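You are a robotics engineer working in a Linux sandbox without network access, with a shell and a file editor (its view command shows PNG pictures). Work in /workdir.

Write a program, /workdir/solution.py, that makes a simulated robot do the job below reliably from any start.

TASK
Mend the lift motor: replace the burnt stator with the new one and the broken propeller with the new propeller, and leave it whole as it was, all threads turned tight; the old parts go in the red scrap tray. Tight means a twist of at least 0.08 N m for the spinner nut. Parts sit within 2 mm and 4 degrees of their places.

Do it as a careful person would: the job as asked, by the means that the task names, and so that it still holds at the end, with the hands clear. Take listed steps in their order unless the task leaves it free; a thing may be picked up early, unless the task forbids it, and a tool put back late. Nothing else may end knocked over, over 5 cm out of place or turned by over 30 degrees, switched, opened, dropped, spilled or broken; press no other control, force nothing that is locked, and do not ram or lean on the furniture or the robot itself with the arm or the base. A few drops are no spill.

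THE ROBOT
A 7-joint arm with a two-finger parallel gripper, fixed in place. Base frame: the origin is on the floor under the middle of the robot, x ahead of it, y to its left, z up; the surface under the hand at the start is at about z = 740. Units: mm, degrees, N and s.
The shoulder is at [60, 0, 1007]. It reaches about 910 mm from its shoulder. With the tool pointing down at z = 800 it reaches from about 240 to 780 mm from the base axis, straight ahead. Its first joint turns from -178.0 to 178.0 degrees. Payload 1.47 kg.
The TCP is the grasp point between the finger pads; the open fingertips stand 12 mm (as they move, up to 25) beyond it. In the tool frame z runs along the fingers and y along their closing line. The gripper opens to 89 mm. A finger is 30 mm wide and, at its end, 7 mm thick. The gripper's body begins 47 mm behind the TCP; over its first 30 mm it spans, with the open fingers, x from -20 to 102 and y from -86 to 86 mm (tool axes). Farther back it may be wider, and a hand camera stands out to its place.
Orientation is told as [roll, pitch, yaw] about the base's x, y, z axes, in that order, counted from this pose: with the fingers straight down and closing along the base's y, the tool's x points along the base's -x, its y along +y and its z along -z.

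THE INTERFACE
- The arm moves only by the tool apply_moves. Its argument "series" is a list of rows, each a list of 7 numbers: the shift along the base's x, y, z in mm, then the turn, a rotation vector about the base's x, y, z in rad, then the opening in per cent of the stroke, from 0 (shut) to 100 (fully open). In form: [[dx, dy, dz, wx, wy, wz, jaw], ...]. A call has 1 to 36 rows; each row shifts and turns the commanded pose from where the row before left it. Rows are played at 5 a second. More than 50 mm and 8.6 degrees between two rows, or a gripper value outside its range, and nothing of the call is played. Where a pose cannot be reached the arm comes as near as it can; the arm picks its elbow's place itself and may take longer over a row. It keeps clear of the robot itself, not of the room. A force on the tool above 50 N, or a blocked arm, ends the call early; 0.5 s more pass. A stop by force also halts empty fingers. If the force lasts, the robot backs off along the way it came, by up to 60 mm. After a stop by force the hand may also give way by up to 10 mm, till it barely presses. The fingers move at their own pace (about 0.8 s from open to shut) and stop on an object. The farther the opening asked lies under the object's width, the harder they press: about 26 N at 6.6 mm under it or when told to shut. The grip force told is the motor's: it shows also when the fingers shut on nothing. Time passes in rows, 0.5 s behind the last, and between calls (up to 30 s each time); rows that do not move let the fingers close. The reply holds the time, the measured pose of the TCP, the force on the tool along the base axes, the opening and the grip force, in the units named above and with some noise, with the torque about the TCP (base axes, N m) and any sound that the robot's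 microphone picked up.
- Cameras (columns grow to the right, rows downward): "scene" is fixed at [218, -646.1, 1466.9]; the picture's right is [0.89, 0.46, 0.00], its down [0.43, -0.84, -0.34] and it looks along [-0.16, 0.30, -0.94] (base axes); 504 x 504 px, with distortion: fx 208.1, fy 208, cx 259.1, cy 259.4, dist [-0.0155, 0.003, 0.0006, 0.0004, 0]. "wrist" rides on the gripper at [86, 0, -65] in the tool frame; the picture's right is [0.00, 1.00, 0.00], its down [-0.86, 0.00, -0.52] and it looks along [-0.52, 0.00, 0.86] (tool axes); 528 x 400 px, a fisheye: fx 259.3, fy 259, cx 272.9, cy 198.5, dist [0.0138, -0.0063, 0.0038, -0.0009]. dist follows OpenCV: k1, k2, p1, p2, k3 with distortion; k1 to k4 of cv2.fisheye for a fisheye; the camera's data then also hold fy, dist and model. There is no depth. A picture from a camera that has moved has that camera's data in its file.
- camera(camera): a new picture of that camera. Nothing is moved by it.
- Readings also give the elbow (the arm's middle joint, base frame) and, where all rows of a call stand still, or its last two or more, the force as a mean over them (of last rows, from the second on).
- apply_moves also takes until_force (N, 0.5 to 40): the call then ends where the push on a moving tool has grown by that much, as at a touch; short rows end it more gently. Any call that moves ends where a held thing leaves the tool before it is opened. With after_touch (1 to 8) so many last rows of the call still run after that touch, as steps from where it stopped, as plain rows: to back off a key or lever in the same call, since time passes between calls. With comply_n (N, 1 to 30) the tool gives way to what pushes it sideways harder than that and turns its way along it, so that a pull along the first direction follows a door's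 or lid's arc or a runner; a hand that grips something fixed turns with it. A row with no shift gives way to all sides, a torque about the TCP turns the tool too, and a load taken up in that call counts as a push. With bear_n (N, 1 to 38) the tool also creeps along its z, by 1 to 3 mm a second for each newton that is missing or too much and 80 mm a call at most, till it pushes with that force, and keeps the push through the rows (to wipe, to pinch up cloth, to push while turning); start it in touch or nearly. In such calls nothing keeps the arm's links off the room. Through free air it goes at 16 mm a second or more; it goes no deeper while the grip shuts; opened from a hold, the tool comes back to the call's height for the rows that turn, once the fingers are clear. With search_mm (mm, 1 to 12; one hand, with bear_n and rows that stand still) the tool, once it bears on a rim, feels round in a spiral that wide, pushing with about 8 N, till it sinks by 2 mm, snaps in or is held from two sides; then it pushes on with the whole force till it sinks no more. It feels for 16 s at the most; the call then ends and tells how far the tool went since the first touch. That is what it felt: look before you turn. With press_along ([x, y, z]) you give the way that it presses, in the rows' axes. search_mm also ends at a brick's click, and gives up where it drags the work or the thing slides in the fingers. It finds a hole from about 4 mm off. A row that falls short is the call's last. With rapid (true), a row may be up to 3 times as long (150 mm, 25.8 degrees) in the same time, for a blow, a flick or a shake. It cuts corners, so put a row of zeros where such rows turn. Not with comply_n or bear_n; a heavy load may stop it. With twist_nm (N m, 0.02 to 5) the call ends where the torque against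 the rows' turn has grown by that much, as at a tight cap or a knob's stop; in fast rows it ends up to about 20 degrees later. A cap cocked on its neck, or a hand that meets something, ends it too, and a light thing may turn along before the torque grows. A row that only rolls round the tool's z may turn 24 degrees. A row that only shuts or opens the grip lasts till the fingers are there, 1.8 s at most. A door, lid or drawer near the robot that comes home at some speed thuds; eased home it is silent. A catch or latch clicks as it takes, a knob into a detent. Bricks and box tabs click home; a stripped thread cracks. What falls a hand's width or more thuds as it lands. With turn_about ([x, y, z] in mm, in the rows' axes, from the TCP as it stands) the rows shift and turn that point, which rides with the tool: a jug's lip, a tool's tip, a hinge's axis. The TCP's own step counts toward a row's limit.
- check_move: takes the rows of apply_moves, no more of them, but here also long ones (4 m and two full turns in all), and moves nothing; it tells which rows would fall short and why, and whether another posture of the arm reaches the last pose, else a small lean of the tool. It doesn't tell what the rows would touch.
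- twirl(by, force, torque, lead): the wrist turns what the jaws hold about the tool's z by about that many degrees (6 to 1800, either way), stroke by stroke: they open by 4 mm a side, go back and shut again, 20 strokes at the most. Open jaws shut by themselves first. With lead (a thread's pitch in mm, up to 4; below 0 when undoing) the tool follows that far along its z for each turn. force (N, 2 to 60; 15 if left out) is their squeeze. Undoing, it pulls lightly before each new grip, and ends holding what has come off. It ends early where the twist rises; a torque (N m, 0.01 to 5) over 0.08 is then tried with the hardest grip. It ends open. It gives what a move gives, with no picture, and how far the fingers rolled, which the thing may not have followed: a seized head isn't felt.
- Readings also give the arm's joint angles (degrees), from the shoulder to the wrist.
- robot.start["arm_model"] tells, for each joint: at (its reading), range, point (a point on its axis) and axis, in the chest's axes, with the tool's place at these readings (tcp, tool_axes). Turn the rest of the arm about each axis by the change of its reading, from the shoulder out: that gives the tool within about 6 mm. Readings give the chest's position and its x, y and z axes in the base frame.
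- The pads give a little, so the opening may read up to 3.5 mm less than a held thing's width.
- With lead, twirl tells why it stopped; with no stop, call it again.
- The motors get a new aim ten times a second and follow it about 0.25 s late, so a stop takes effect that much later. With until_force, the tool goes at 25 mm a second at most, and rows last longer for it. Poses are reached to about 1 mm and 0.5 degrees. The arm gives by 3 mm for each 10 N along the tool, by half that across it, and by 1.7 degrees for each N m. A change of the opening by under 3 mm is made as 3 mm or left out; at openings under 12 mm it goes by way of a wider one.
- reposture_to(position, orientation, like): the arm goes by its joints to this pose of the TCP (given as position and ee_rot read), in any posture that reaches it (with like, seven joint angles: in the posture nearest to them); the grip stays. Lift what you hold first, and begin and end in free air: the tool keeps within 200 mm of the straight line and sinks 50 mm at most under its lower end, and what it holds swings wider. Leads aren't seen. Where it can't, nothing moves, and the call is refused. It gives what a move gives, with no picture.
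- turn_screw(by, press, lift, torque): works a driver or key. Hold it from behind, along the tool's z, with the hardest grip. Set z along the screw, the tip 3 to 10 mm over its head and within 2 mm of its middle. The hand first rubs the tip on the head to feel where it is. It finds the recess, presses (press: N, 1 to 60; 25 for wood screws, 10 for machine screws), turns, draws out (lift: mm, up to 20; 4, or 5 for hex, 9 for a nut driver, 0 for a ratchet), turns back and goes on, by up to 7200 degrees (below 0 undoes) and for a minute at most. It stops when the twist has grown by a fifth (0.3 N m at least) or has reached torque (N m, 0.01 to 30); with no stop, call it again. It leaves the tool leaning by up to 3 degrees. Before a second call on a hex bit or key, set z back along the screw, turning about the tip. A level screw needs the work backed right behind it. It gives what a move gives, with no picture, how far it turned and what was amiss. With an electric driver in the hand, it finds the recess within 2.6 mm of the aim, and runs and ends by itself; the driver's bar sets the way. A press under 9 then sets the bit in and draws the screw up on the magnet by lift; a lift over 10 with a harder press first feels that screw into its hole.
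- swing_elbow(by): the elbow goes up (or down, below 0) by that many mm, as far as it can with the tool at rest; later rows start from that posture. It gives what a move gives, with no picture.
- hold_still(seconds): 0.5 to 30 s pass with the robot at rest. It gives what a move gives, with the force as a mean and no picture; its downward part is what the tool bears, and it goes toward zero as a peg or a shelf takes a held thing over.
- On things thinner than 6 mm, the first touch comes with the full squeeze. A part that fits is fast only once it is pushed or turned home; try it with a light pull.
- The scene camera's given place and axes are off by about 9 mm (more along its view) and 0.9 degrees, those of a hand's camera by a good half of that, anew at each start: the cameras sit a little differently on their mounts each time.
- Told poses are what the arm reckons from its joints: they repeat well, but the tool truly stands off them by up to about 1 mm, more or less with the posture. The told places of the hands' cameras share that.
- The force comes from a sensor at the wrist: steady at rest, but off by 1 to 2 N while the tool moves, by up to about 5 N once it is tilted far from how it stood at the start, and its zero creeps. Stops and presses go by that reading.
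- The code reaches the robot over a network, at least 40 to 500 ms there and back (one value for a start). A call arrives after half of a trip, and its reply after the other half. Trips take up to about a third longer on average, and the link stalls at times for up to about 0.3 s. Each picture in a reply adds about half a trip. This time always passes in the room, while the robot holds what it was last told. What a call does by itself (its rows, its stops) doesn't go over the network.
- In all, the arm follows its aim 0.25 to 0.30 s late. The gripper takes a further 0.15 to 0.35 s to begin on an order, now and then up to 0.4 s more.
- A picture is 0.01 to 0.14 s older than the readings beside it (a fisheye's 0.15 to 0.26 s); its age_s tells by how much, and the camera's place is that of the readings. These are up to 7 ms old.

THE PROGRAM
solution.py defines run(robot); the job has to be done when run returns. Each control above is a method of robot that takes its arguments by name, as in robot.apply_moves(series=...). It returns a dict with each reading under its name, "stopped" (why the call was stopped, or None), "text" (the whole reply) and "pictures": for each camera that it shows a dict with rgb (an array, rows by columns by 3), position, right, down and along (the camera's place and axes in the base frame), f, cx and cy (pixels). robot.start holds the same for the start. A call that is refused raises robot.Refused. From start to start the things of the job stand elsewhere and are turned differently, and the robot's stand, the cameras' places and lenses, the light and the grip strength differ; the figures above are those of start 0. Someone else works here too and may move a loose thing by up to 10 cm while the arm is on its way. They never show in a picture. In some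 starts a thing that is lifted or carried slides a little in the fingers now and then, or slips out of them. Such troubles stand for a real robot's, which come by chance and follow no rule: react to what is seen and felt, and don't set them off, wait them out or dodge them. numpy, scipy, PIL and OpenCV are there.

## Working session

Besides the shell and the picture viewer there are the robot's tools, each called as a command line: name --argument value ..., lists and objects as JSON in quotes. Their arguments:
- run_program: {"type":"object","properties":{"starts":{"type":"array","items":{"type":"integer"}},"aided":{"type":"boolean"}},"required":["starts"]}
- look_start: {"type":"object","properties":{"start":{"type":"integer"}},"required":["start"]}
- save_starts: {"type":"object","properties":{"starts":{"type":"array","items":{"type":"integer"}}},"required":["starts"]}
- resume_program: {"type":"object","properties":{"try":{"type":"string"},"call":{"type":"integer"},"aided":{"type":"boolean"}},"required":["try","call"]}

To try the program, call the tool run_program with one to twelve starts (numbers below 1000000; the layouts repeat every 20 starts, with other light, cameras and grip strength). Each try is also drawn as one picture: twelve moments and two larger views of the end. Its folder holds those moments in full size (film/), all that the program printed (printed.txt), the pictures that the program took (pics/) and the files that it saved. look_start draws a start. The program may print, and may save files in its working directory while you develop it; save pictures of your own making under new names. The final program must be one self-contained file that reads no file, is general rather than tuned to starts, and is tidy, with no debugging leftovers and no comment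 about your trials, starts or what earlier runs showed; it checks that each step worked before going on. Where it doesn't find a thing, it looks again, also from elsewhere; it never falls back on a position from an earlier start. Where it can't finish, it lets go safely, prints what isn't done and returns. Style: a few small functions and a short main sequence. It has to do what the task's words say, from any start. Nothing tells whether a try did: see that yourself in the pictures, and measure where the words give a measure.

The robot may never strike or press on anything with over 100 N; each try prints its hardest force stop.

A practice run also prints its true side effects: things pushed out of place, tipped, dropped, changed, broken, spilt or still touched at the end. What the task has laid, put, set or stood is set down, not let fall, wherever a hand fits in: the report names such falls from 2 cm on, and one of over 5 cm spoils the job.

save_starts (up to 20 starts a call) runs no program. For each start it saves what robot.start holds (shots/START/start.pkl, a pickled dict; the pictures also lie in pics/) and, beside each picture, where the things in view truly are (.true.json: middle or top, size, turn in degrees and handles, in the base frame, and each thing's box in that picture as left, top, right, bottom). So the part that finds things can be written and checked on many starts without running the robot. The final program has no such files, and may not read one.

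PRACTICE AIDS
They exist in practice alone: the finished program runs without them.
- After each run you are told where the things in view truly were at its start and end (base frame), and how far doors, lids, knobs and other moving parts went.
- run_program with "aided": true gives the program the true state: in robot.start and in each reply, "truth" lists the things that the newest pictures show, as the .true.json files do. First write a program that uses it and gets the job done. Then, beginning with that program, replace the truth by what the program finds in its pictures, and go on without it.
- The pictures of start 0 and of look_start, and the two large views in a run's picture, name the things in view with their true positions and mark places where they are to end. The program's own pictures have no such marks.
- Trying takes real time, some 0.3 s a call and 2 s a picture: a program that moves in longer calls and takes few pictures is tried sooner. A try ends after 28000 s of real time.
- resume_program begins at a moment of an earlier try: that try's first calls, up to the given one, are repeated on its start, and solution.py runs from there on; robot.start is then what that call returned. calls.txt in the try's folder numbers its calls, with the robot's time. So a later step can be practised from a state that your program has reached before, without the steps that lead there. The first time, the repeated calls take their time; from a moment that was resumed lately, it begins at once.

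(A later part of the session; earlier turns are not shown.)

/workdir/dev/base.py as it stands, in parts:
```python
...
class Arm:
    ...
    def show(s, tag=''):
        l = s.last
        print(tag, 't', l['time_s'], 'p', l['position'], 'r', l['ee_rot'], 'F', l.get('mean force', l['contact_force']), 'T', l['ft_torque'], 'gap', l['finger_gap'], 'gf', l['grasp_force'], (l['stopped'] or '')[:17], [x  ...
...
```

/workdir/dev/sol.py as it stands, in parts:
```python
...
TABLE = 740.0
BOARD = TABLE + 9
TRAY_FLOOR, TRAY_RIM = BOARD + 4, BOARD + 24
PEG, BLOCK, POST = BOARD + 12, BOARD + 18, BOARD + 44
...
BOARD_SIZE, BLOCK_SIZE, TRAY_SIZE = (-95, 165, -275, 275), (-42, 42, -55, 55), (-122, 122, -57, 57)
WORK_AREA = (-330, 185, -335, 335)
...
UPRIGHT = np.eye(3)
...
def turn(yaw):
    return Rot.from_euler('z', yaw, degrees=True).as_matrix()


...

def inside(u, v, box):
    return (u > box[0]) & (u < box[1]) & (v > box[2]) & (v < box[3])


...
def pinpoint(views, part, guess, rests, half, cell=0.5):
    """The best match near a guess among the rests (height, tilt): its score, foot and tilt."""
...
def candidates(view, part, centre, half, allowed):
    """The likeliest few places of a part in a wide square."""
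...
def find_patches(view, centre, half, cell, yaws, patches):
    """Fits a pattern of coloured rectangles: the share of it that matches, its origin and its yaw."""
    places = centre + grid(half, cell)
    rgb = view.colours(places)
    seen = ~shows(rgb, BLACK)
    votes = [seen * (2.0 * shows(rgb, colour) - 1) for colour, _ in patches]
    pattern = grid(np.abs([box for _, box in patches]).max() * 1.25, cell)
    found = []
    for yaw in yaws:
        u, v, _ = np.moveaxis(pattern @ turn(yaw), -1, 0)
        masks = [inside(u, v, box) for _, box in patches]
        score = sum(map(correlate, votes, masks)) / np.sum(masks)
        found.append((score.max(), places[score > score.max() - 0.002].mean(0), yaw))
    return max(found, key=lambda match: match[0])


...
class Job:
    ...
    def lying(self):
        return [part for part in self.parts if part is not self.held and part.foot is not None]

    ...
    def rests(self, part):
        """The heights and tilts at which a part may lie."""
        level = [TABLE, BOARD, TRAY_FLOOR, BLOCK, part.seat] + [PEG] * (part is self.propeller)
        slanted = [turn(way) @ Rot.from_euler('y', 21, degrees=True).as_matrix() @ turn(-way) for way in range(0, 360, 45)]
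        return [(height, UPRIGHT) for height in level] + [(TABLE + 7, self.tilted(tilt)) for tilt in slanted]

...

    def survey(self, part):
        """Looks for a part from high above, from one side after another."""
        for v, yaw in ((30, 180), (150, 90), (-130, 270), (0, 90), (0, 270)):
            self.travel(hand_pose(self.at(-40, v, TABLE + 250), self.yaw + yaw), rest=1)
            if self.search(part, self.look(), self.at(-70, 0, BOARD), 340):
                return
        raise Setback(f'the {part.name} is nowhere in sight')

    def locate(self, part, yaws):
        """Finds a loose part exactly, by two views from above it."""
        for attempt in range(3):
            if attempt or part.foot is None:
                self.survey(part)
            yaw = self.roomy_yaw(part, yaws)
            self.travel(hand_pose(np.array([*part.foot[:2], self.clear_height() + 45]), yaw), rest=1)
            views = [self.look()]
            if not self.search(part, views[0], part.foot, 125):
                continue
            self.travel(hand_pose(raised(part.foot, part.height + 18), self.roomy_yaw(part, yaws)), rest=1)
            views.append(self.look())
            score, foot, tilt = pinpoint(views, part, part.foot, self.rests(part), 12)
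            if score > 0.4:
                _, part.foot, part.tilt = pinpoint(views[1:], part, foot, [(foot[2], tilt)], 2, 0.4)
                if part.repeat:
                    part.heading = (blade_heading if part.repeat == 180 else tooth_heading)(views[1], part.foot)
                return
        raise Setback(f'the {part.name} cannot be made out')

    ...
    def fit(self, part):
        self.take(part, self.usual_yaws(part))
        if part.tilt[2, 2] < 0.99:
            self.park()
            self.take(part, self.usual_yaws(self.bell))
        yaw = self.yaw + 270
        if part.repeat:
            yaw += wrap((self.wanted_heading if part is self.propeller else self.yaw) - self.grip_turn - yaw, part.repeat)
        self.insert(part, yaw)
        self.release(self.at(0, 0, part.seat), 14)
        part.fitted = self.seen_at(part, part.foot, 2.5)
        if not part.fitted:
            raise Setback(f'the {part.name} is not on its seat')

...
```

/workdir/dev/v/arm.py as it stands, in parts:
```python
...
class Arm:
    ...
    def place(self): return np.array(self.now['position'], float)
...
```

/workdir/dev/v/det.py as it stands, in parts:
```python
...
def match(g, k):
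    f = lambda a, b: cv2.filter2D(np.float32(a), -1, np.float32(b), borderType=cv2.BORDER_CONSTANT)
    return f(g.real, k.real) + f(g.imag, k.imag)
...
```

```bash
cd /workdir && sed -n 344,458p dev/sol.py
```

```text
# ---------------------------------------------------------------- the job

class Job:
    def __init__(self, robot):
        self.arm = Arm(robot)
        self.mount, self.gain = np.zeros(6), np.ones(3)
        self.parts = make_parts()
        self.nut, self.collar, self.bell, self.broken, self.propeller, self.burnt, self.stator = self.parts
        self.axis, self.yaw, self.tray = None, 0.0, None
        self.held, self.grip = None, None  # the part in the fingers, and its foot in the hand's axes

    # ---- places

    def at(self, u, v, z):
        return np.array([*(self.axis + turn(self.yaw) @ [u, v, 0])[:2], z])

    def in_area(self, places):
        u, v, _ = np.moveaxis((places - self.axis) @ turn(self.yaw), -1, 0)
        return inside(u, v, WORK_AREA)

    def lying(self):
        return [part for part in self.parts if part is not self.held and part.foot is not None]

    def clear_height(self):
        """Height of the fingertips at which they and what they hold pass over everything on the board."""
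        return 16 + max(POST, *(part.foot[2] + part.height for part in self.lying()))

    def obstacles(self, apart):
        """Points on the top edges of all that the hand has to stay off while it takes a part."""
        beside = [((-95, 165, 340, 400), TABLE + 84), ((195, 200, -170, 170), BOARD), ((245, 250, -170, 170), POST + 30)]
        fixed = [(BOARD_SIZE, BOARD), (BLOCK_SIZE, BLOCK), ((-7, 7, -7, 7), POST), *beside]
        shapes = [(border(box), self.axis, self.yaw, top) for box, top in fixed]
        shapes.append((border(TRAY_SIZE), *self.tray, TRAY_RIM))
        for part in self.lying():
            if part is not apart:
                length, radius = 101 if part.repeat == 180 else part.width / 2, part.width / 2
                shapes.append((border((-length, length, -radius, radius)), part.foot, part.heading, part.foot[2] + part.height))
        return np.vstack([np.c_[centre[:2] + edge @ turn(yaw)[:2, :2].T, np.full(len(edge), top)]
                          for edge, centre, yaw, top in shapes])

    def roomy_yaw(self, part, yaws):
        """The first of the hand's yaws that leaves room round a part, or else the one that leaves most."""
        points = self.obstacles(part) - raised(part.foot, part.hold)

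        def room(yaw):
            x, y, z = (points[points[:, 2] > -1] @ turn(yaw)).T
            across = abs(y) - part.width / 2 - np.interp(z, [0, 30, 70], [15, 20, 65])
            along = np.maximum(x - np.where(z > 62, 45, 16), -x - np.where(z > 62, 115, 16))
            return min(5, np.maximum(across, along).min())

        return max((yaw for yaw in yaws if abs(wrap(yaw - bearing(part.foot) - 180)) < 150), key=room)

    def free_spot(self):
        """A place on the table in front of the board with no part near it."""
        spots = [self.at(-150, v, TABLE) for v in (-50, -115, -180, -245, 15, 80, 145)]
        return max(spots, key=lambda spot: min(60, *(np.linalg.norm((spot - part.foot)[:2]) for part in self.lying())))

    # ---- looking

    def look(self):
        return View(self.arm.robot.camera(camera='wrist')['pictures']['wrist'], self.mount, self.gain)

    def travel(self, pose, rest=0):
        """Goes to a pose over the top of everything."""
        here, height = self.arm.pose, self.clear_height()
        start, end = raised(here, max(height - here[2], 0)), raised(pose, max(height - pose[2], 0))
        self.arm.move(*[start][:int(start[2] > here[2] + 2)], end, *[pose][:int(end[2] > pose[2])], rest=rest)

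    def find_board(self):
        """Finds the board, looking about if need be; gives a view of it from above."""
        patches = [(PALE_BLUE, (-95, 165, -150, 275)), (RED, (-87, 157, -266, -150))]
        view = View(self.arm.robot.start['pictures']['wrist'], self.mount, self.gain)
        for way in np.radians([-45, 0, -90, 45, 90]):
            share, self.axis, self.yaw = find_patches(view, np.array([*view.eye[:2], BOARD]), 900, 8, range(-180, 180, 4), patches)
            if share > 0.2:
                self.arm.unwind(hand_pose(self.at(-20, 30, TABLE + 280), self.yaw + 180))
                self.arm.play(self.arm.jaws(89) + self.arm.still())
                view = self.look()
                share, self.axis, self.yaw = find_patches(view, self.axis, 450, 4, self.yaw + np.arange(-10, 10.5), patches)
                if share > 0.6:
                    return view
            place = SHOULDER + [400 * np.cos(way), 400 * np.sin(way), 50]
            self.arm.unwind(hand_pose(place, np.degrees(way) + 180))
            view = self.look()
        raise Setback('the blue board is nowhere in sight')

    def find_motor(self):
        """Finds the motor and the new parts, and calibrates the camera on the spinner nut."""
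        self.mount[:], self.gain[:] = 0, 1
        overview = self.find_board()
        rgb = overview.colours(self.at(35, 0, BOARD) + grid(125, 4))
        self.gain[:] = BOARD_RGB / np.median(rgb[shows(rgb, PALE_BLUE)], 0)
        self.gain /= self.gain.mean()
        overview = View(overview.told, self.mount, self.gain)
        self.nut.foot = next(candidates(overview, self.nut, self.at(0, 0, self.nut.seat), 40, self.in_area))
        self.arm.move(hand_pose(raised(self.nut.foot, 60), self.yaw + 180), rest=1)
        views = [self.look()]
        score, self.nut.foot, _ = pinpoint(views, self.nut, self.nut.foot, [(self.nut.seat, UPRIGHT)], 25)
        if score < 0.4:
            raise Setback('the spinner nut is not in sight')
        self.arm.move(hand_pose(raised(self.nut.foot, 8), self.yaw + 180))
        for angle in (90, -90, -90):
            self.arm.play(self.arm.spin(angle) + self.arm.still(2))
            views.append(self.look())
        calibrate(views, self.nut, self.mount)
        self.axis, self.tray = self.nut.foot, (self.at(35, -208, TRAY_RIM), self.yaw)
        for part in (self.nut, self.collar, self.broken, self.bell, self.burnt):
            part.foot, part.tilt, part.fitted = self.at(0, 0, part.seat), UPRIGHT, True
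        self.broken.heading = self.wanted_heading = blade_heading(views[1], self.broken.foot)
        for part in (self.stator, self.propeller):
            self.search(part, overview, self.at(-70, 0, BOARD), 340)

    def rests(self, part):
        """The heights and tilts at which a part may lie."""
```

View /workdir/start0/pics/000_scene.png

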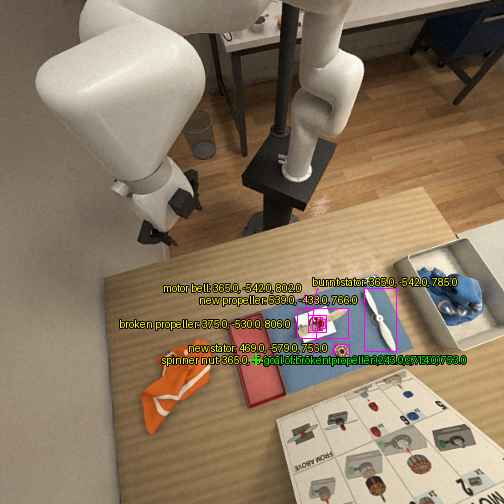

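```bash
cd /workdir && cat dev/v/collect.py; ls runs/019_start0 runs/019_start0/pics; cat shots/0/pics/*wrist.true.json 2>/dev/null | head -c 3000; ls shots/0 shots/0/pics
```

```text
import pickle, time
def masks(rgb):
    r,g,b = np.moveaxis(rgb,-1,0); s = r+g+b+30
    blue = (b-r)/s > 0.05
    red = ((r-g)/s > 0.25) & ((g-b)/s < 0.08)
    seen = rgb.max(-1) > 70
    return blue&seen, red&seen, seen
def find_board(view, centre, yaws):
    rgb, pts = view.plan(centre, 700, 7)
    blue, red, seen = masks(rgb)
    other = seen & ~blue & ~red
    y,x = np.mgrid[-52:53,-52:53]*7.0
    best=(-1e9,)
    for yaw in yaws:
        c,s=np.cos(np.radians(yaw)),np.sin(np.radians(yaw))
        u,v = c*x+s*y, -s*x+c*y
        board=(abs(u-35)<130)&(abs(v)<275); tray=(abs(u-35)<122)&(abs(v+208)<58)
        sc = cv2.filter2D(np.float32(blue)-0.5*np.float32(other)-red,-1,np.float32(board&~tray),borderType=cv2.BORDER_CONSTANT)+cv2.filter2D(2*np.float32(red)-other-blue,-1,np.float32(tray),borderType=cv2.BORDER_CONSTANT)
        _,top,_,(i,j)=cv2.minMaxLoc(sc)
        if top>best[0]: best=(top,pts[j,i],yaw)
    return best
def run(robot):
    T0=time.time(); print('wall start', T0)
    a = Arm(robot); data=[]; log=[]
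    def shot(tag):
        p=a.picture(); data.append((tag,p,dict(a.now, pictures=None),dict(a.truth))); log.append(str((tag,a.now['time_s'],a.now['position'],a.now['ee_rot'],a.now['joint angles'], round(time.time()-T0,1))))
        return p
    _,m,yaw=find_board(View(robot.start['pictures']['wrist'],np.zeros(6)),np.array([*(a.place[:2]+[200,0]),BOARD]),range(-180,180,3))
    at=lambda u,v,z: np.array([*(m+turn(yaw)@[u,v,0])[:2],z])
    a.move((*at(-20,70,1040),yaw+90),rest=1); p=shot('over')
    tb=next(a.truth[k] for k in ('motor test block','motor bell','spinner nut') if k in a.truth)
    m=np.array(tb['centre'],float); yaw=tb['yaw']+90
    a.move((*at(3,-4,905),yaw+90),rest=1); shot('m')
    a.move((*at(0,0,850),yaw+90),rest=1); shot('m')
    for k in range(3):
        a.play(a.spin(60)+a.still(2)); shot('m')
    a.move((*at(0,0,900),yaw+225),rest=1)
    shot('m')
    for name,dz in (('new propeller',50),('new stator',52)):
        if name not in a.truth: print('no',name); continue
        c=np.array(a.truth[name]['centre'],float); r=np.linalg.norm(c[:2]-SHOULDER)
        xy=SHOULDER+(c[:2]-SHOULDER)*min(1,700/r)
        hy=yaw+180 if name=='new propeller' else yaw+90
        a.move((*a.place[:2],890,a.yaw),(*xy,890,hy),rest=1); shot(name)
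        a.move((*xy,c[2]+dz+5,hy),rest=1,gap=40 if name=='new propeller' else 56); shot(name)
    a.move((*a.place[:2],890,a.yaw))
    open('log.txt','w').write('\n'.join(log)); pickle.dump(data,open('data.pkl','wb')); print('wall end', time.time())
runs/019_start0:
calls.txt
data.pkl
film
film.png
log.txt
pics
printed.txt
solution.py

runs/019_start0/pics:
000_scene.json
000_scene.png
000_wrist.json
000_wrist.png
002_wrist.json
002_wrist.png
005_wrist.json
005_wrist.png
007_wrist.json
007_wrist.png
009_wrist.json
009_wrist.png
012_wrist.json
012_wrist.png
014_wrist.json
014_wrist.png
016_wrist.json
016_wrist.png
019_wrist.json
019_wrist.png
021_wrist.json
021_wrist.png
024_wrist.json
024_wrist.png
026_wrist.json
026_wrist.png
{"time_s": 0.0, "things": [{"name": "new stator", "centre": [469.0, -579.0, 756.0], "size": [40.0, 40.0, 14.0], "yaw": -46.0, "tilt": 0, "foot_top_z": [749.0, 763.0], "box": [244, 311, 260, 323]}, {"name": "new propeller", "centre": [539.0, -433.0, 766.0], "size": [202.0, 24.0, 11.0], "yaw": 135.0, "tilt": 0, "foot_top_z": [761.0, 772.0], "box": [280, 318, 337, 346]}, {"name": "motor bell", "centre": [365.0, -542.0, 802.0], "size": [48.0, 48.0, 52.0], "yaw": -135.0, "tilt": 0, "foot_top_z": [776.0, 828.0], "box": [253, 294, 275, 314]}, {"name": "spinner nut", "centre": [365.0, -542.0, 833.0], "size": [21.0, 21.0, 25.0], "yaw": -135.0, "tilt": 0, "foot_top_z": [820.0, 845.0], "box": [258, 315, 269, 327]}, {"name": "burnt stator", "centre": [365.0, -542.0, 785.0], "size": [40.0, 40.0, 14.0], "yaw": -135.0, "tilt": 0, "foot_top_z": [778.0, 792.0]}, {"name": "broken propeller", "centre": [375.0, -530.0, 806.0], "size": [172.0, 24.0, 11.0], "yaw": -127.0, "tilt": 0, "foot_top_z": [801.0, 812.0], "box": [234, 297, 302, 326]}, {"name": "lift scrap", "top":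 [243.0, -714.0, 753.0], "size": [109.0, 239.0], "yaw": -135.0}]}shots/0:
pics
start.pkl

shots/0/pics:
000_scene.json
000_scene.png
000_scene.true.json
000_wrist.json
000_wrist.png
000_wrist.true.json
```

```bash
cd /workdir && python3 - <<'EOF'
s=open('dev/sol.py').read()
a=s.index("    def rests(self, part):"); b=s.index("    def survey(self, part):")
s=s[:a]+'''    def rests(self, part, place):
        """The heights and tilts at which a part may lie near a place."""
        spot, in_tray = (place - self.axis) @ turn(self.yaw), (place - self.tray[0]) @ turn(self.tray[1])
        on_table = not inside(spot, BOARD_SIZE, -22)
        on_board = inside(spot, BOARD_SIZE, 22)
        level = {TABLE: on_table, BOARD: on_board, TRAY_FLOOR: inside(in_tray, TRAY_SIZE), BLOCK: inside(spot, BLOCK_SIZE, 5),
                 part.seat: np.hypot(*spot[:2]) < 10, PEG: part is self.propeller and on_board}
        slant = Rot.from_euler('y', 21, degrees=True).as_matrix()
        ways = self.yaw + np.arange(0, 360, 45) if on_table and on_board and part.repeat != 180 else []
        return [(height, UPRIGHT) for height in level if level[height]] + [(TABLE + 7, turn(way) @ slant @ turn(-way)) for way in ways]

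    def search(self, part, view, centre, half):
        """Looks for a part in a wide square of one view, and notes its place if it is there."""
        places = candidates(view, part, np.array([*centre[:2], BOARD]), half, self.in_area)
        matches = [pinpoint([view], part, place, self.rests(part, place), 12, 1.0) for place in places]
        taken = [other.foot[:2] for other in self.lying() if other is not part and other.fitted]
        matches = [match for match in matches if match[0] > 0.33 and all(np.hypot(*(match[1][:2] - foot)) > 20 for foot in taken)]
        if matches:
            _, part.foot, part.tilt = max(matches, key=lambda match: match[0])
        return bool(matches)

'''+s[b:]
s=s.replace("score, foot, tilt = pinpoint(views, part, part.foot, self.rests(part), 12)","score, foot, tilt = pinpoint(views, part, part.foot, self.rests(part, part.foot), 12)")
s=s.replace('''def inside(u, v, box):
    return (u > box[0]) & (u < box[1]) & (v > box[2]) & (v < box[3])
''','''def inside(places, box, margin=0):
    u, v = places[..., 0], places[..., 1]
    return (u > box[0] - margin) & (u < box[1] + margin) & (v > box[2] - margin) & (v < box[3] + margin)
''')
s=s.replace('''        u, v, _ = np.moveaxis(pattern @ turn(yaw), -1, 0)
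        masks = [inside(u, v, box) for _, box in patches]
''','''        masks = [inside(pattern @ turn(yaw), box) for _, box in patches]
''')
s=s.replace('''        u, v, _ = np.moveaxis((places - self.axis) @ turn(self.yaw), -1, 0)
        return inside(u, v, WORK_AREA)
''','''        return inside((places - self.axis) @ turn(self.yaw), WORK_AREA)
''')
s=s.replace("if part is self.propeller else self.yaw) - self.grip_turn","if part is self.propeller else self.yaw + 15) - self.grip_turn")
open('dev/sol.py','w').write(s)
EOF
cat > dev/tail.py <<'EOF'


# ---- development logging
import time as _time, traceback as _tb
_run = run
_LOG = open('log.txt', 'w')
def _log(*a):
    print(*a, file=_LOG, flush=True)
np.set_printoptions(precision=2, suppress=True, linewidth=220)
_TRUTH = {}
class _Spy:
    def __init__(self, robot):
        self._r, self.start, self.Refused, self.n = robot, robot.start, robot.Refused, 0
    def __getattr__(self, name):
        f = getattr(self._r, name)
        def call(**kw):
            try:
                r = f(**kw)
            except Exception as e:
                _log('   REFUSED', name, str(e)[:300]); raise
            self.n += 1
            how = {k: v for k, v in kw.items() if k != 'series'}
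            heard = [l for l in r['text'].splitlines() if 'heard' in l or 'short' in l]
            for t in (r.get('truth') or {}).get('things', []) if isinstance(r.get('truth'), dict) else (r.get('truth') or []):
                _TRUTH[t['name']] = t
            if name == 'camera':
                _log(f'  {self.n} camera', '; '.join(f"{t['name'][:9]} {t['centre'][:2]} {t['foot_top_z'][0]} y{t['yaw']} t{t['tilt']}" for t in ((r.get('truth') or {}).get('things', []) if isinstance(r.get('truth'), dict) else (r.get('truth') or [])) if 'centre' in t and 'foot_top_z' in t))
            else:
                _log(f'  {self.n} t{r["time_s"]:.0f}', name[:5], len(kw.get('series', [])), how if how else '', r['position'], r['ee_rot'], 'F', r.get('mean force', r['contact_force']), 'Tz', r['ft_torque'][2], 'gap', r['finger_gap'], 'j', [round(r['joint angles'][k]) for k in (2, 4, 6)], (r['stopped'] or '')[:150], *[h[:200] for h in heard])
            return r
        return call
def _trace(owner, name, show=lambda *a: ''):
    f = owner[name] if isinstance(owner, dict) else getattr(owner, name)
    def g(*a, **k):
        names = [x.name for x in a if isinstance(x, Part)]
        if not isinstance(owner, dict): _log('>', name, *names)
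        t = _time.process_time()
        r = f(*a, **k)
        s = show(r, *a)
        if s != '': _log('  =', name, *names, s, f'cpu {_time.process_time() - t:.1f}')
        return r
    if isinstance(owner, dict): owner[name] = g
    else: setattr(owner, name, g)
for _n in ('put_aside', 'scrap', 'fit', 'screw_on', 'snap_bell', 'recover', 'survey', 'grasp', 'lift', 'lay', 'insert', 'start_nut', 'tighten', 'unscrew'):
    if hasattr(Job, _n): _trace(Job, _n)
_trace(Job, 'find_motor', lambda r, j: (j.axis, j.yaw, j.mount, j.gain, j.wanted_heading))
_trace(Job, 'locate', lambda r, j, p, *a: (p.foot, p.tilt[:, 2], round(p.heading, 1)))
_trace(Job, 'find_tray', lambda r, j: j.tray)
_trace(globals(), 'pinpoint', lambda r, v, p, g, rests, half, *a: f'{len(v)}v h{half} {r[0]:.2f} {r[1]} {r[2][:2, 2]} from {g}')
_trace(globals(), 'find_patches', lambda r, *a: f'{r[0]:.2f} {r[1]} {r[2]}')
_print = print
def print(*a, **k):
    _print(*a, **k)
    if 'file' not in k: _log('PRINT', *a)
def run(robot):
    try:
        _run(_Spy(robot))
    except Exception:
        _log(_tb.format_exc()); raise
EOF
cat > dev/build.sh <<'EOF'
#!/bin/bash
cd /workdir; cat dev/sol.py dev/tail.py > solution.py; python3 -m py_compile solution.py && rm -rf __pycache__
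EOF
chmod +x dev/build.sh; dev/build.sh; grep -n "truth" dev/v/arm.py
```

```text
13:        self.truth = {}; self.note(robot.start)
15:        for t in rep.get('truth', []) or []: self.truth[t['name']] = t
```

run_program --starts '[0,3,4,14,19,8]' --aided true

```text
start 0: the program ran to its end; ended at 368 s after 187 calls; force stops 0; side effects: lift bell is still touched; picture: runs/020_start0/film.png
truly, at the start (base frame, mm): new stator middle [469.0, -579.0, 756.0], turned -46.0 degrees; new propeller middle [539.0, -433.0, 766.0], turned 135.0 degrees; motor bell middle [365.0, -542.0, 802.0], turned -135.0 degrees; spinner nut middle [365.0, -542.0, 833.0], turned -135.0 degrees; burnt stator middle [365.0, -542.0, 785.0], turned -135.0 degrees; broken propeller middle [375.0, -530.0, 806.0], turned -127.0 degrees; lift scrap top [243.0, -714.0, 753.0], turned -135.0 degrees
truly, at the end (base frame, mm): new stator middle [365.0, -542.0, 785.0], turned 134.0 degrees; new propeller middle [539.0, -433.0, 766.0], turned 135.0 degrees; propeller collar middle [178.0, -518.0, 744.0], turned -135.0 degrees; motor bell middle [130.0, -566.0, 847.0], turned -124.0 degrees; spinner nut middle [224.0, -473.0, 752.0], turned 54.0 degrees; burnt stator middle [189.0, -692.0, 760.0], turned -135.0 degrees; broken propeller middle [245.0, -691.0, 758.0], turned 138.0 degrees; lift scrap top [243.0, -714.0, 753.0], turned -135.0 degrees; red scrap tray middle [243.0, -714.0, 761.0], turned -135.0 degrees; motor test block middle [365.0, -542.0, 771.0], turned -135.0 degrees; blue project board middle [390.0, -567.0, 756.0], turned -135.0 degrees; landing pad middle [66.0, -863.0, 764.0], its own corners [[68.0, -873.0, 741.0], [76.0,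 -748.0, 750.0], [95.0, -818.0, 830.0], [59.0, -1017.0, 741.0]], 19% lying open
Setback: the bell has moved in the fingers
Setback: the bell has moved in the fingers
Setback: the bell has moved in the fingers
Setback: the bell has moved in the fingers
Setback: the bell has moved in the fingers
Setback: the bell found no rest
Setback: the bell found no rest
Setback: the bell found no rest
Setback: the bell has moved in the fingers
Setback: the bell found no rest
Setback: the bell found no rest
Setback: the bell found no rest
Not done: fit the bell; snap the bell home; fit the new propeller; fit the collar; screw the spinner nut tight

start 3: the program ran to its end; ended at 526 s after 217 calls; force stops 0; side effects: none; picture: runs/020_start3/film.png
truly, at the start (base frame, mm): new stator middle [668.0, -381.0, 754.0], turned -16.0 degrees; new propeller middle [574.0, -398.0, 766.0], turned 135.0 degrees; propeller collar middle [401.0, -507.0, 816.0], turned -135.0 degrees; motor bell middle [401.0, -507.0, 802.0], turned -135.0 degrees; spinner nut middle [401.0, -507.0, 833.0], turned -135.0 degrees; burnt stator middle [401.0, -507.0, 785.0], turned -135.0 degrees; broken propeller middle [410.0, -495.0, 806.0], turned -127.0 degrees; lift scrap top [278.0, -679.0, 753.0], turned -135.0 degrees; blue club t-shirt middle [755.0, -224.0, 779.0], its own corners (two of the hem, then the upper outer ends) [[816.0, -170.0, 746.0], [775.0, -236.0, 745.0], [674.0, -166.0, 745.0], [850.0, -232.0, 747.0]], the middle of its top edge [653.0, -251.0, 746.0], 17% lying open
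truly, at the end (base frame, mm): new stator middle [669.0, -381.0, 754.0], turned -16.0 degrees; new propeller middle [574.0, -398.0, 766.0], turned 135.0 degrees; propeller collar middle [210.0, -486.0, 744.0], turned -130.0 degrees; motor bell middle [190.0, -441.0, 757.0], turned 161.0 degrees; spinner nut middle [261.0, -434.0, 752.0], turned 52.0 degrees; burnt stator middle [401.0, -507.0, 785.0], turned -135.0 degrees; broken propeller middle [281.0, -660.0, 758.0], turned 135.0 degrees; lift scrap top [278.0, -679.0, 753.0], turned -135.0 degrees; motor test block middle [401.0, -507.0, 771.0], turned -135.0 degrees; blue project board middle [426.0, -532.0, 756.0], turned -135.0 degrees; red scrap tray middle [278.0, -679.0, 761.0], turned -135.0 degrees
Setback: stopped in row 6: the held thing left the tool; the commanded pose is now the measured one
Setback: the bell cannot be made out
Setback: the bell cannot be made out
Setback: the bell cannot be made out
Setback: the bell cannot be made out
Setback: the bell cannot be made out
Not done: take off the bell; scrap the burnt stator; fit the new stator; fit the bell; snap the bell home; fit the new propeller; fit the collar; screw the spinner nut tight

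start 4: the program ran to its end; ended at 326 s after 180 calls; force stops 0; side effects: none; picture: runs/020_start4/film.png
truly, at the start (base frame, mm): new stator middle [702.0, 112.0, 756.0], turned -50.0 degrees; new propeller middle [637.0, 175.0, 766.0], turned -180.0 degrees; propeller collar middle [592.0, -25.0, 816.0], turned -90.0 degrees; motor bell middle [592.0, -25.0, 802.0], turned -90.0 degrees; spinner nut middle [592.0, -25.0, 833.0], turned -90.0 degrees; broken propeller middle [590.0, -10.0, 806.0], turned -82.0 degrees; lift scrap top [627.0, -233.0, 753.0], turned -90.0 degrees; landing pad middle [607.0, -463.0, 764.0], its own corners [[616.0, -469.0, 741.0], [533.0, -375.0, 750.0], [596.0, -412.0, 830.0], [711.0, -577.0, 741.0]], 19% lying open; red scrap tray middle [627.0, -233.0, 761.0], turned -90.0 degrees
truly, at the end (base frame, mm): new stator middle [592.0, -25.0, 785.0], turned 121.0 degrees; new propeller middle [637.0, 175.0, 766.0], turned -180.0 degrees; propeller collar middle [442.0, -140.0, 744.0], turned -90.0 degrees; motor bell middle [442.0, -206.0, 766.0], turned -89.0 degrees; spinner nut middle [443.0, -75.0, 752.0], turned 97.0 degrees; burnt stator middle [573.0, -257.0, 760.0], turned -90.0 degrees; broken propeller middle [613.0, -217.0, 758.0], turned -180.0 degrees; lift scrap top [627.0, -233.0, 753.0], turned -90.0 degrees; red scrap tray middle [627.0, -233.0, 761.0], turned -90.0 degrees; motor test block middle [592.0, -25.0, 771.0], turned -90.0 degrees; blue project board middle [627.0, -25.0, 756.0], turned -90.0 degrees; landing pad middle [607.0, -463.0, 764.0], its own corners [[616.0, -469.0, 741.0], [533.0, -375.0, 750.0], [596.0, -412.0, 830.0], [711.0, -577.0, 741.0]], 19%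 lying open
Setback: the bell has moved in the fingers
Setback: the bell has moved in the fingers
Setback: the bell has moved in the fingers
Setback: the bell has moved in the fingers
Setback: the bell has moved in the fingers
Setback: the bell has moved in the fingers
Not done: fit the bell; snap the bell home; fit the new propeller; fit the collar; screw the spinner nut tight

start 14: the program ran to its end; ended at 398 s after 198 calls; force stops 0; side effects: none; picture: runs/020_start14/film.png
truly, at the start (base frame, mm): new stator middle [708.0, 238.0, 756.0], turned 151.0 degrees; new propeller middle [637.0, 175.0, 766.0], turned -180.0 degrees; motor bell middle [592.0, -25.0, 802.0], turned -90.0 degrees; spinner nut middle [592.0, -25.0, 833.0], turned -90.0 degrees; burnt stator middle [592.0, -25.0, 785.0], turned -90.0 degrees; broken propeller middle [590.0, -10.0, 806.0], turned -82.0 degrees; lift scrap top [627.0, -233.0, 753.0], turned -90.0 degrees; motor test block middle [592.0, -25.0, 771.0], turned -90.0 degrees; blue project board middle [627.0, -25.0, 756.0], turned -90.0 degrees; red scrap tray middle [627.0, -233.0, 761.0], turned -90.0 degrees
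truly, at the end (base frame, mm): new stator middle [592.0, -25.0, 785.0], turned 151.0 degrees; propeller collar middle [443.0, -140.0, 744.0], turned -90.0 degrees; motor bell middle [443.0, -206.0, 766.0], turned -101.0 degrees; spinner nut middle [442.0, -74.0, 752.0], turned 86.0 degrees; burnt stator middle [574.0, -257.0, 760.0], turned -90.0 degrees; broken propeller middle [614.0, -217.0, 758.0], turned 180.0 degrees; lift scrap top [627.0, -233.0, 753.0], turned -90.0 degrees; red scrap tray middle [627.0, -233.0, 761.0], turned -90.0 degrees; motor test block middle [592.0, -25.0, 771.0], turned -90.0 degrees; blue project board middle [627.0, -25.0, 756.0], turned -90.0 degrees; landing pad middle [608.0, -463.0, 764.0], its own corners [[616.0, -469.0, 741.0], [533.0, -375.0, 750.0], [596.0, -412.0, 830.0], [711.0, -577.0, 741.0]], 19% lying open
Setback: the new stator has moved in the fingers
Setback: the bell has moved in the fingers
Setback: the bell has moved in the fingers
Setback: the bell has moved in the fingers
Setback: the bell has moved in the fingers
Setback: the bell has moved in the fingers
Setback: the bell has moved in the fingers
Not done: fit the bell; snap the bell home; fit the new propeller; fit the collar; screw the spinner nut tight

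start 19: the program ran to its end; ended at 357 s after 179 calls; force stops 0; side effects: none; picture: runs/020_start19/film.png
truly, at the start (base frame, mm): new stator middle [558.0, -496.0, 756.0], turned -77.0 degrees; new propeller middle [609.0, -433.0, 766.0], turned 135.0 degrees; propeller collar middle [436.0, -542.0, 816.0], turned -135.0 degrees; motor bell middle [436.0, -542.0, 802.0], turned -135.0 degrees; spinner nut middle [436.0, -542.0, 833.0], turned -135.0 degrees; burnt stator middle [436.0, -542.0, 785.0], turned -135.0 degrees; broken propeller middle [445.0, -530.0, 806.0], turned -127.0 degrees; lift scrap top [314.0, -714.0, 753.0], turned -135.0 degrees; motor test block middle [436.0, -542.0, 771.0], turned -135.0 degrees
truly, at the end (base frame, mm): new stator middle [436.0, -543.0, 785.0], turned 45.0 degrees; new propeller middle [609.0, -433.0, 766.0], turned 135.0 degrees; propeller collar middle [249.0, -518.0, 744.0], turned -135.0 degrees; motor bell middle [202.0, -565.0, 766.0], turned -134.0 degrees; spinner nut middle [296.0, -472.0, 752.0], turned 55.0 degrees; burnt stator middle [258.0, -692.0, 760.0], turned -135.0 degrees; broken propeller middle [314.0, -694.0, 758.0], turned 135.0 degrees; lift scrap top [314.0, -714.0, 753.0], turned -135.0 degrees; red scrap tray middle [314.0, -714.0, 761.0], turned -135.0 degrees; motor test block middle [436.0, -542.0, 771.0], turned -135.0 degrees; blue project board middle [461.0, -567.0, 756.0], turned -135.0 degrees; landing pad middle [137.0, -863.0, 764.0], its own corners [[139.0, -873.0, 741.0], [147.0, -748.0, 750.0], [165.0, -818.0, 830.0], [130.0, -1017.0, 741.0]], 19% lying open
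Setback: the bell has moved in the fingers
Setback: the bell has moved in the fingers
Setback: the bell has moved in the fingers
Setback: the bell has moved in the fingers
Setback: the bell has moved in the fingers
Setback: the bell has moved in the fingers
Not done: fit the bell; snap the bell home; fit the new propeller; fit the collar; screw the spinner nut tight

start 8: the program ran to its end; ended at 435 s after 179 calls; force stops 0; side effects: none; picture: runs/020_start8/film.png
truly, at the start (base frame, mm): new stator middle [503.0, -347.0, 756.0], turned -9.0 degrees; new propeller middle [716.0, -327.0, 766.0], turned 135.0 degrees; motor bell middle [542.0, -436.0, 802.0], turned -135.0 degrees; spinner nut middle [542.0, -436.0, 833.0], turned -135.0 degrees; broken propeller middle [551.0, -424.0, 806.0], turned -127.0 degrees; lift scrap top [420.0, -608.0, 753.0], turned -135.0 degrees; landing pad middle [243.0, -757.0, 764.0], its own corners [[245.0, -767.0, 741.0], [253.0, -642.0, 750.0], [271.0, -712.0, 830.0], [236.0, -911.0, 741.0]], 19% lying open
truly, at the end (base frame, mm): new stator middle [541.0, -437.0, 785.0], turned 163.0 degrees; new propeller middle [541.0, -436.0, 806.0], turned -127.0 degrees; propeller collar middle [541.0, -436.0, 816.0], turned -135.0 degrees; motor bell middle [542.0, -437.0, 802.0], turned -136.0 degrees; spinner nut middle [542.0, -437.0, 833.0], turned 86.0 degrees; burnt stator middle [366.0, -585.0, 760.0], turned -134.0 degrees; broken propeller middle [419.0, -587.0, 758.0], turned 134.0 degrees; lift scrap top [420.0, -609.0, 753.0], turned -135.0 degrees; motor test block middle [542.0, -437.0, 771.0], turned -135.0 degrees; blue project board middle [567.0, -461.0, 756.0], turned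 -135.0 degrees; red scrap tray middle [420.0, -609.0, 761.0], turned -135.0 degrees; lift motor leaflet middle [747.0, -650.0, 873.0], turned -138.0 degrees
The motor is mended.
```

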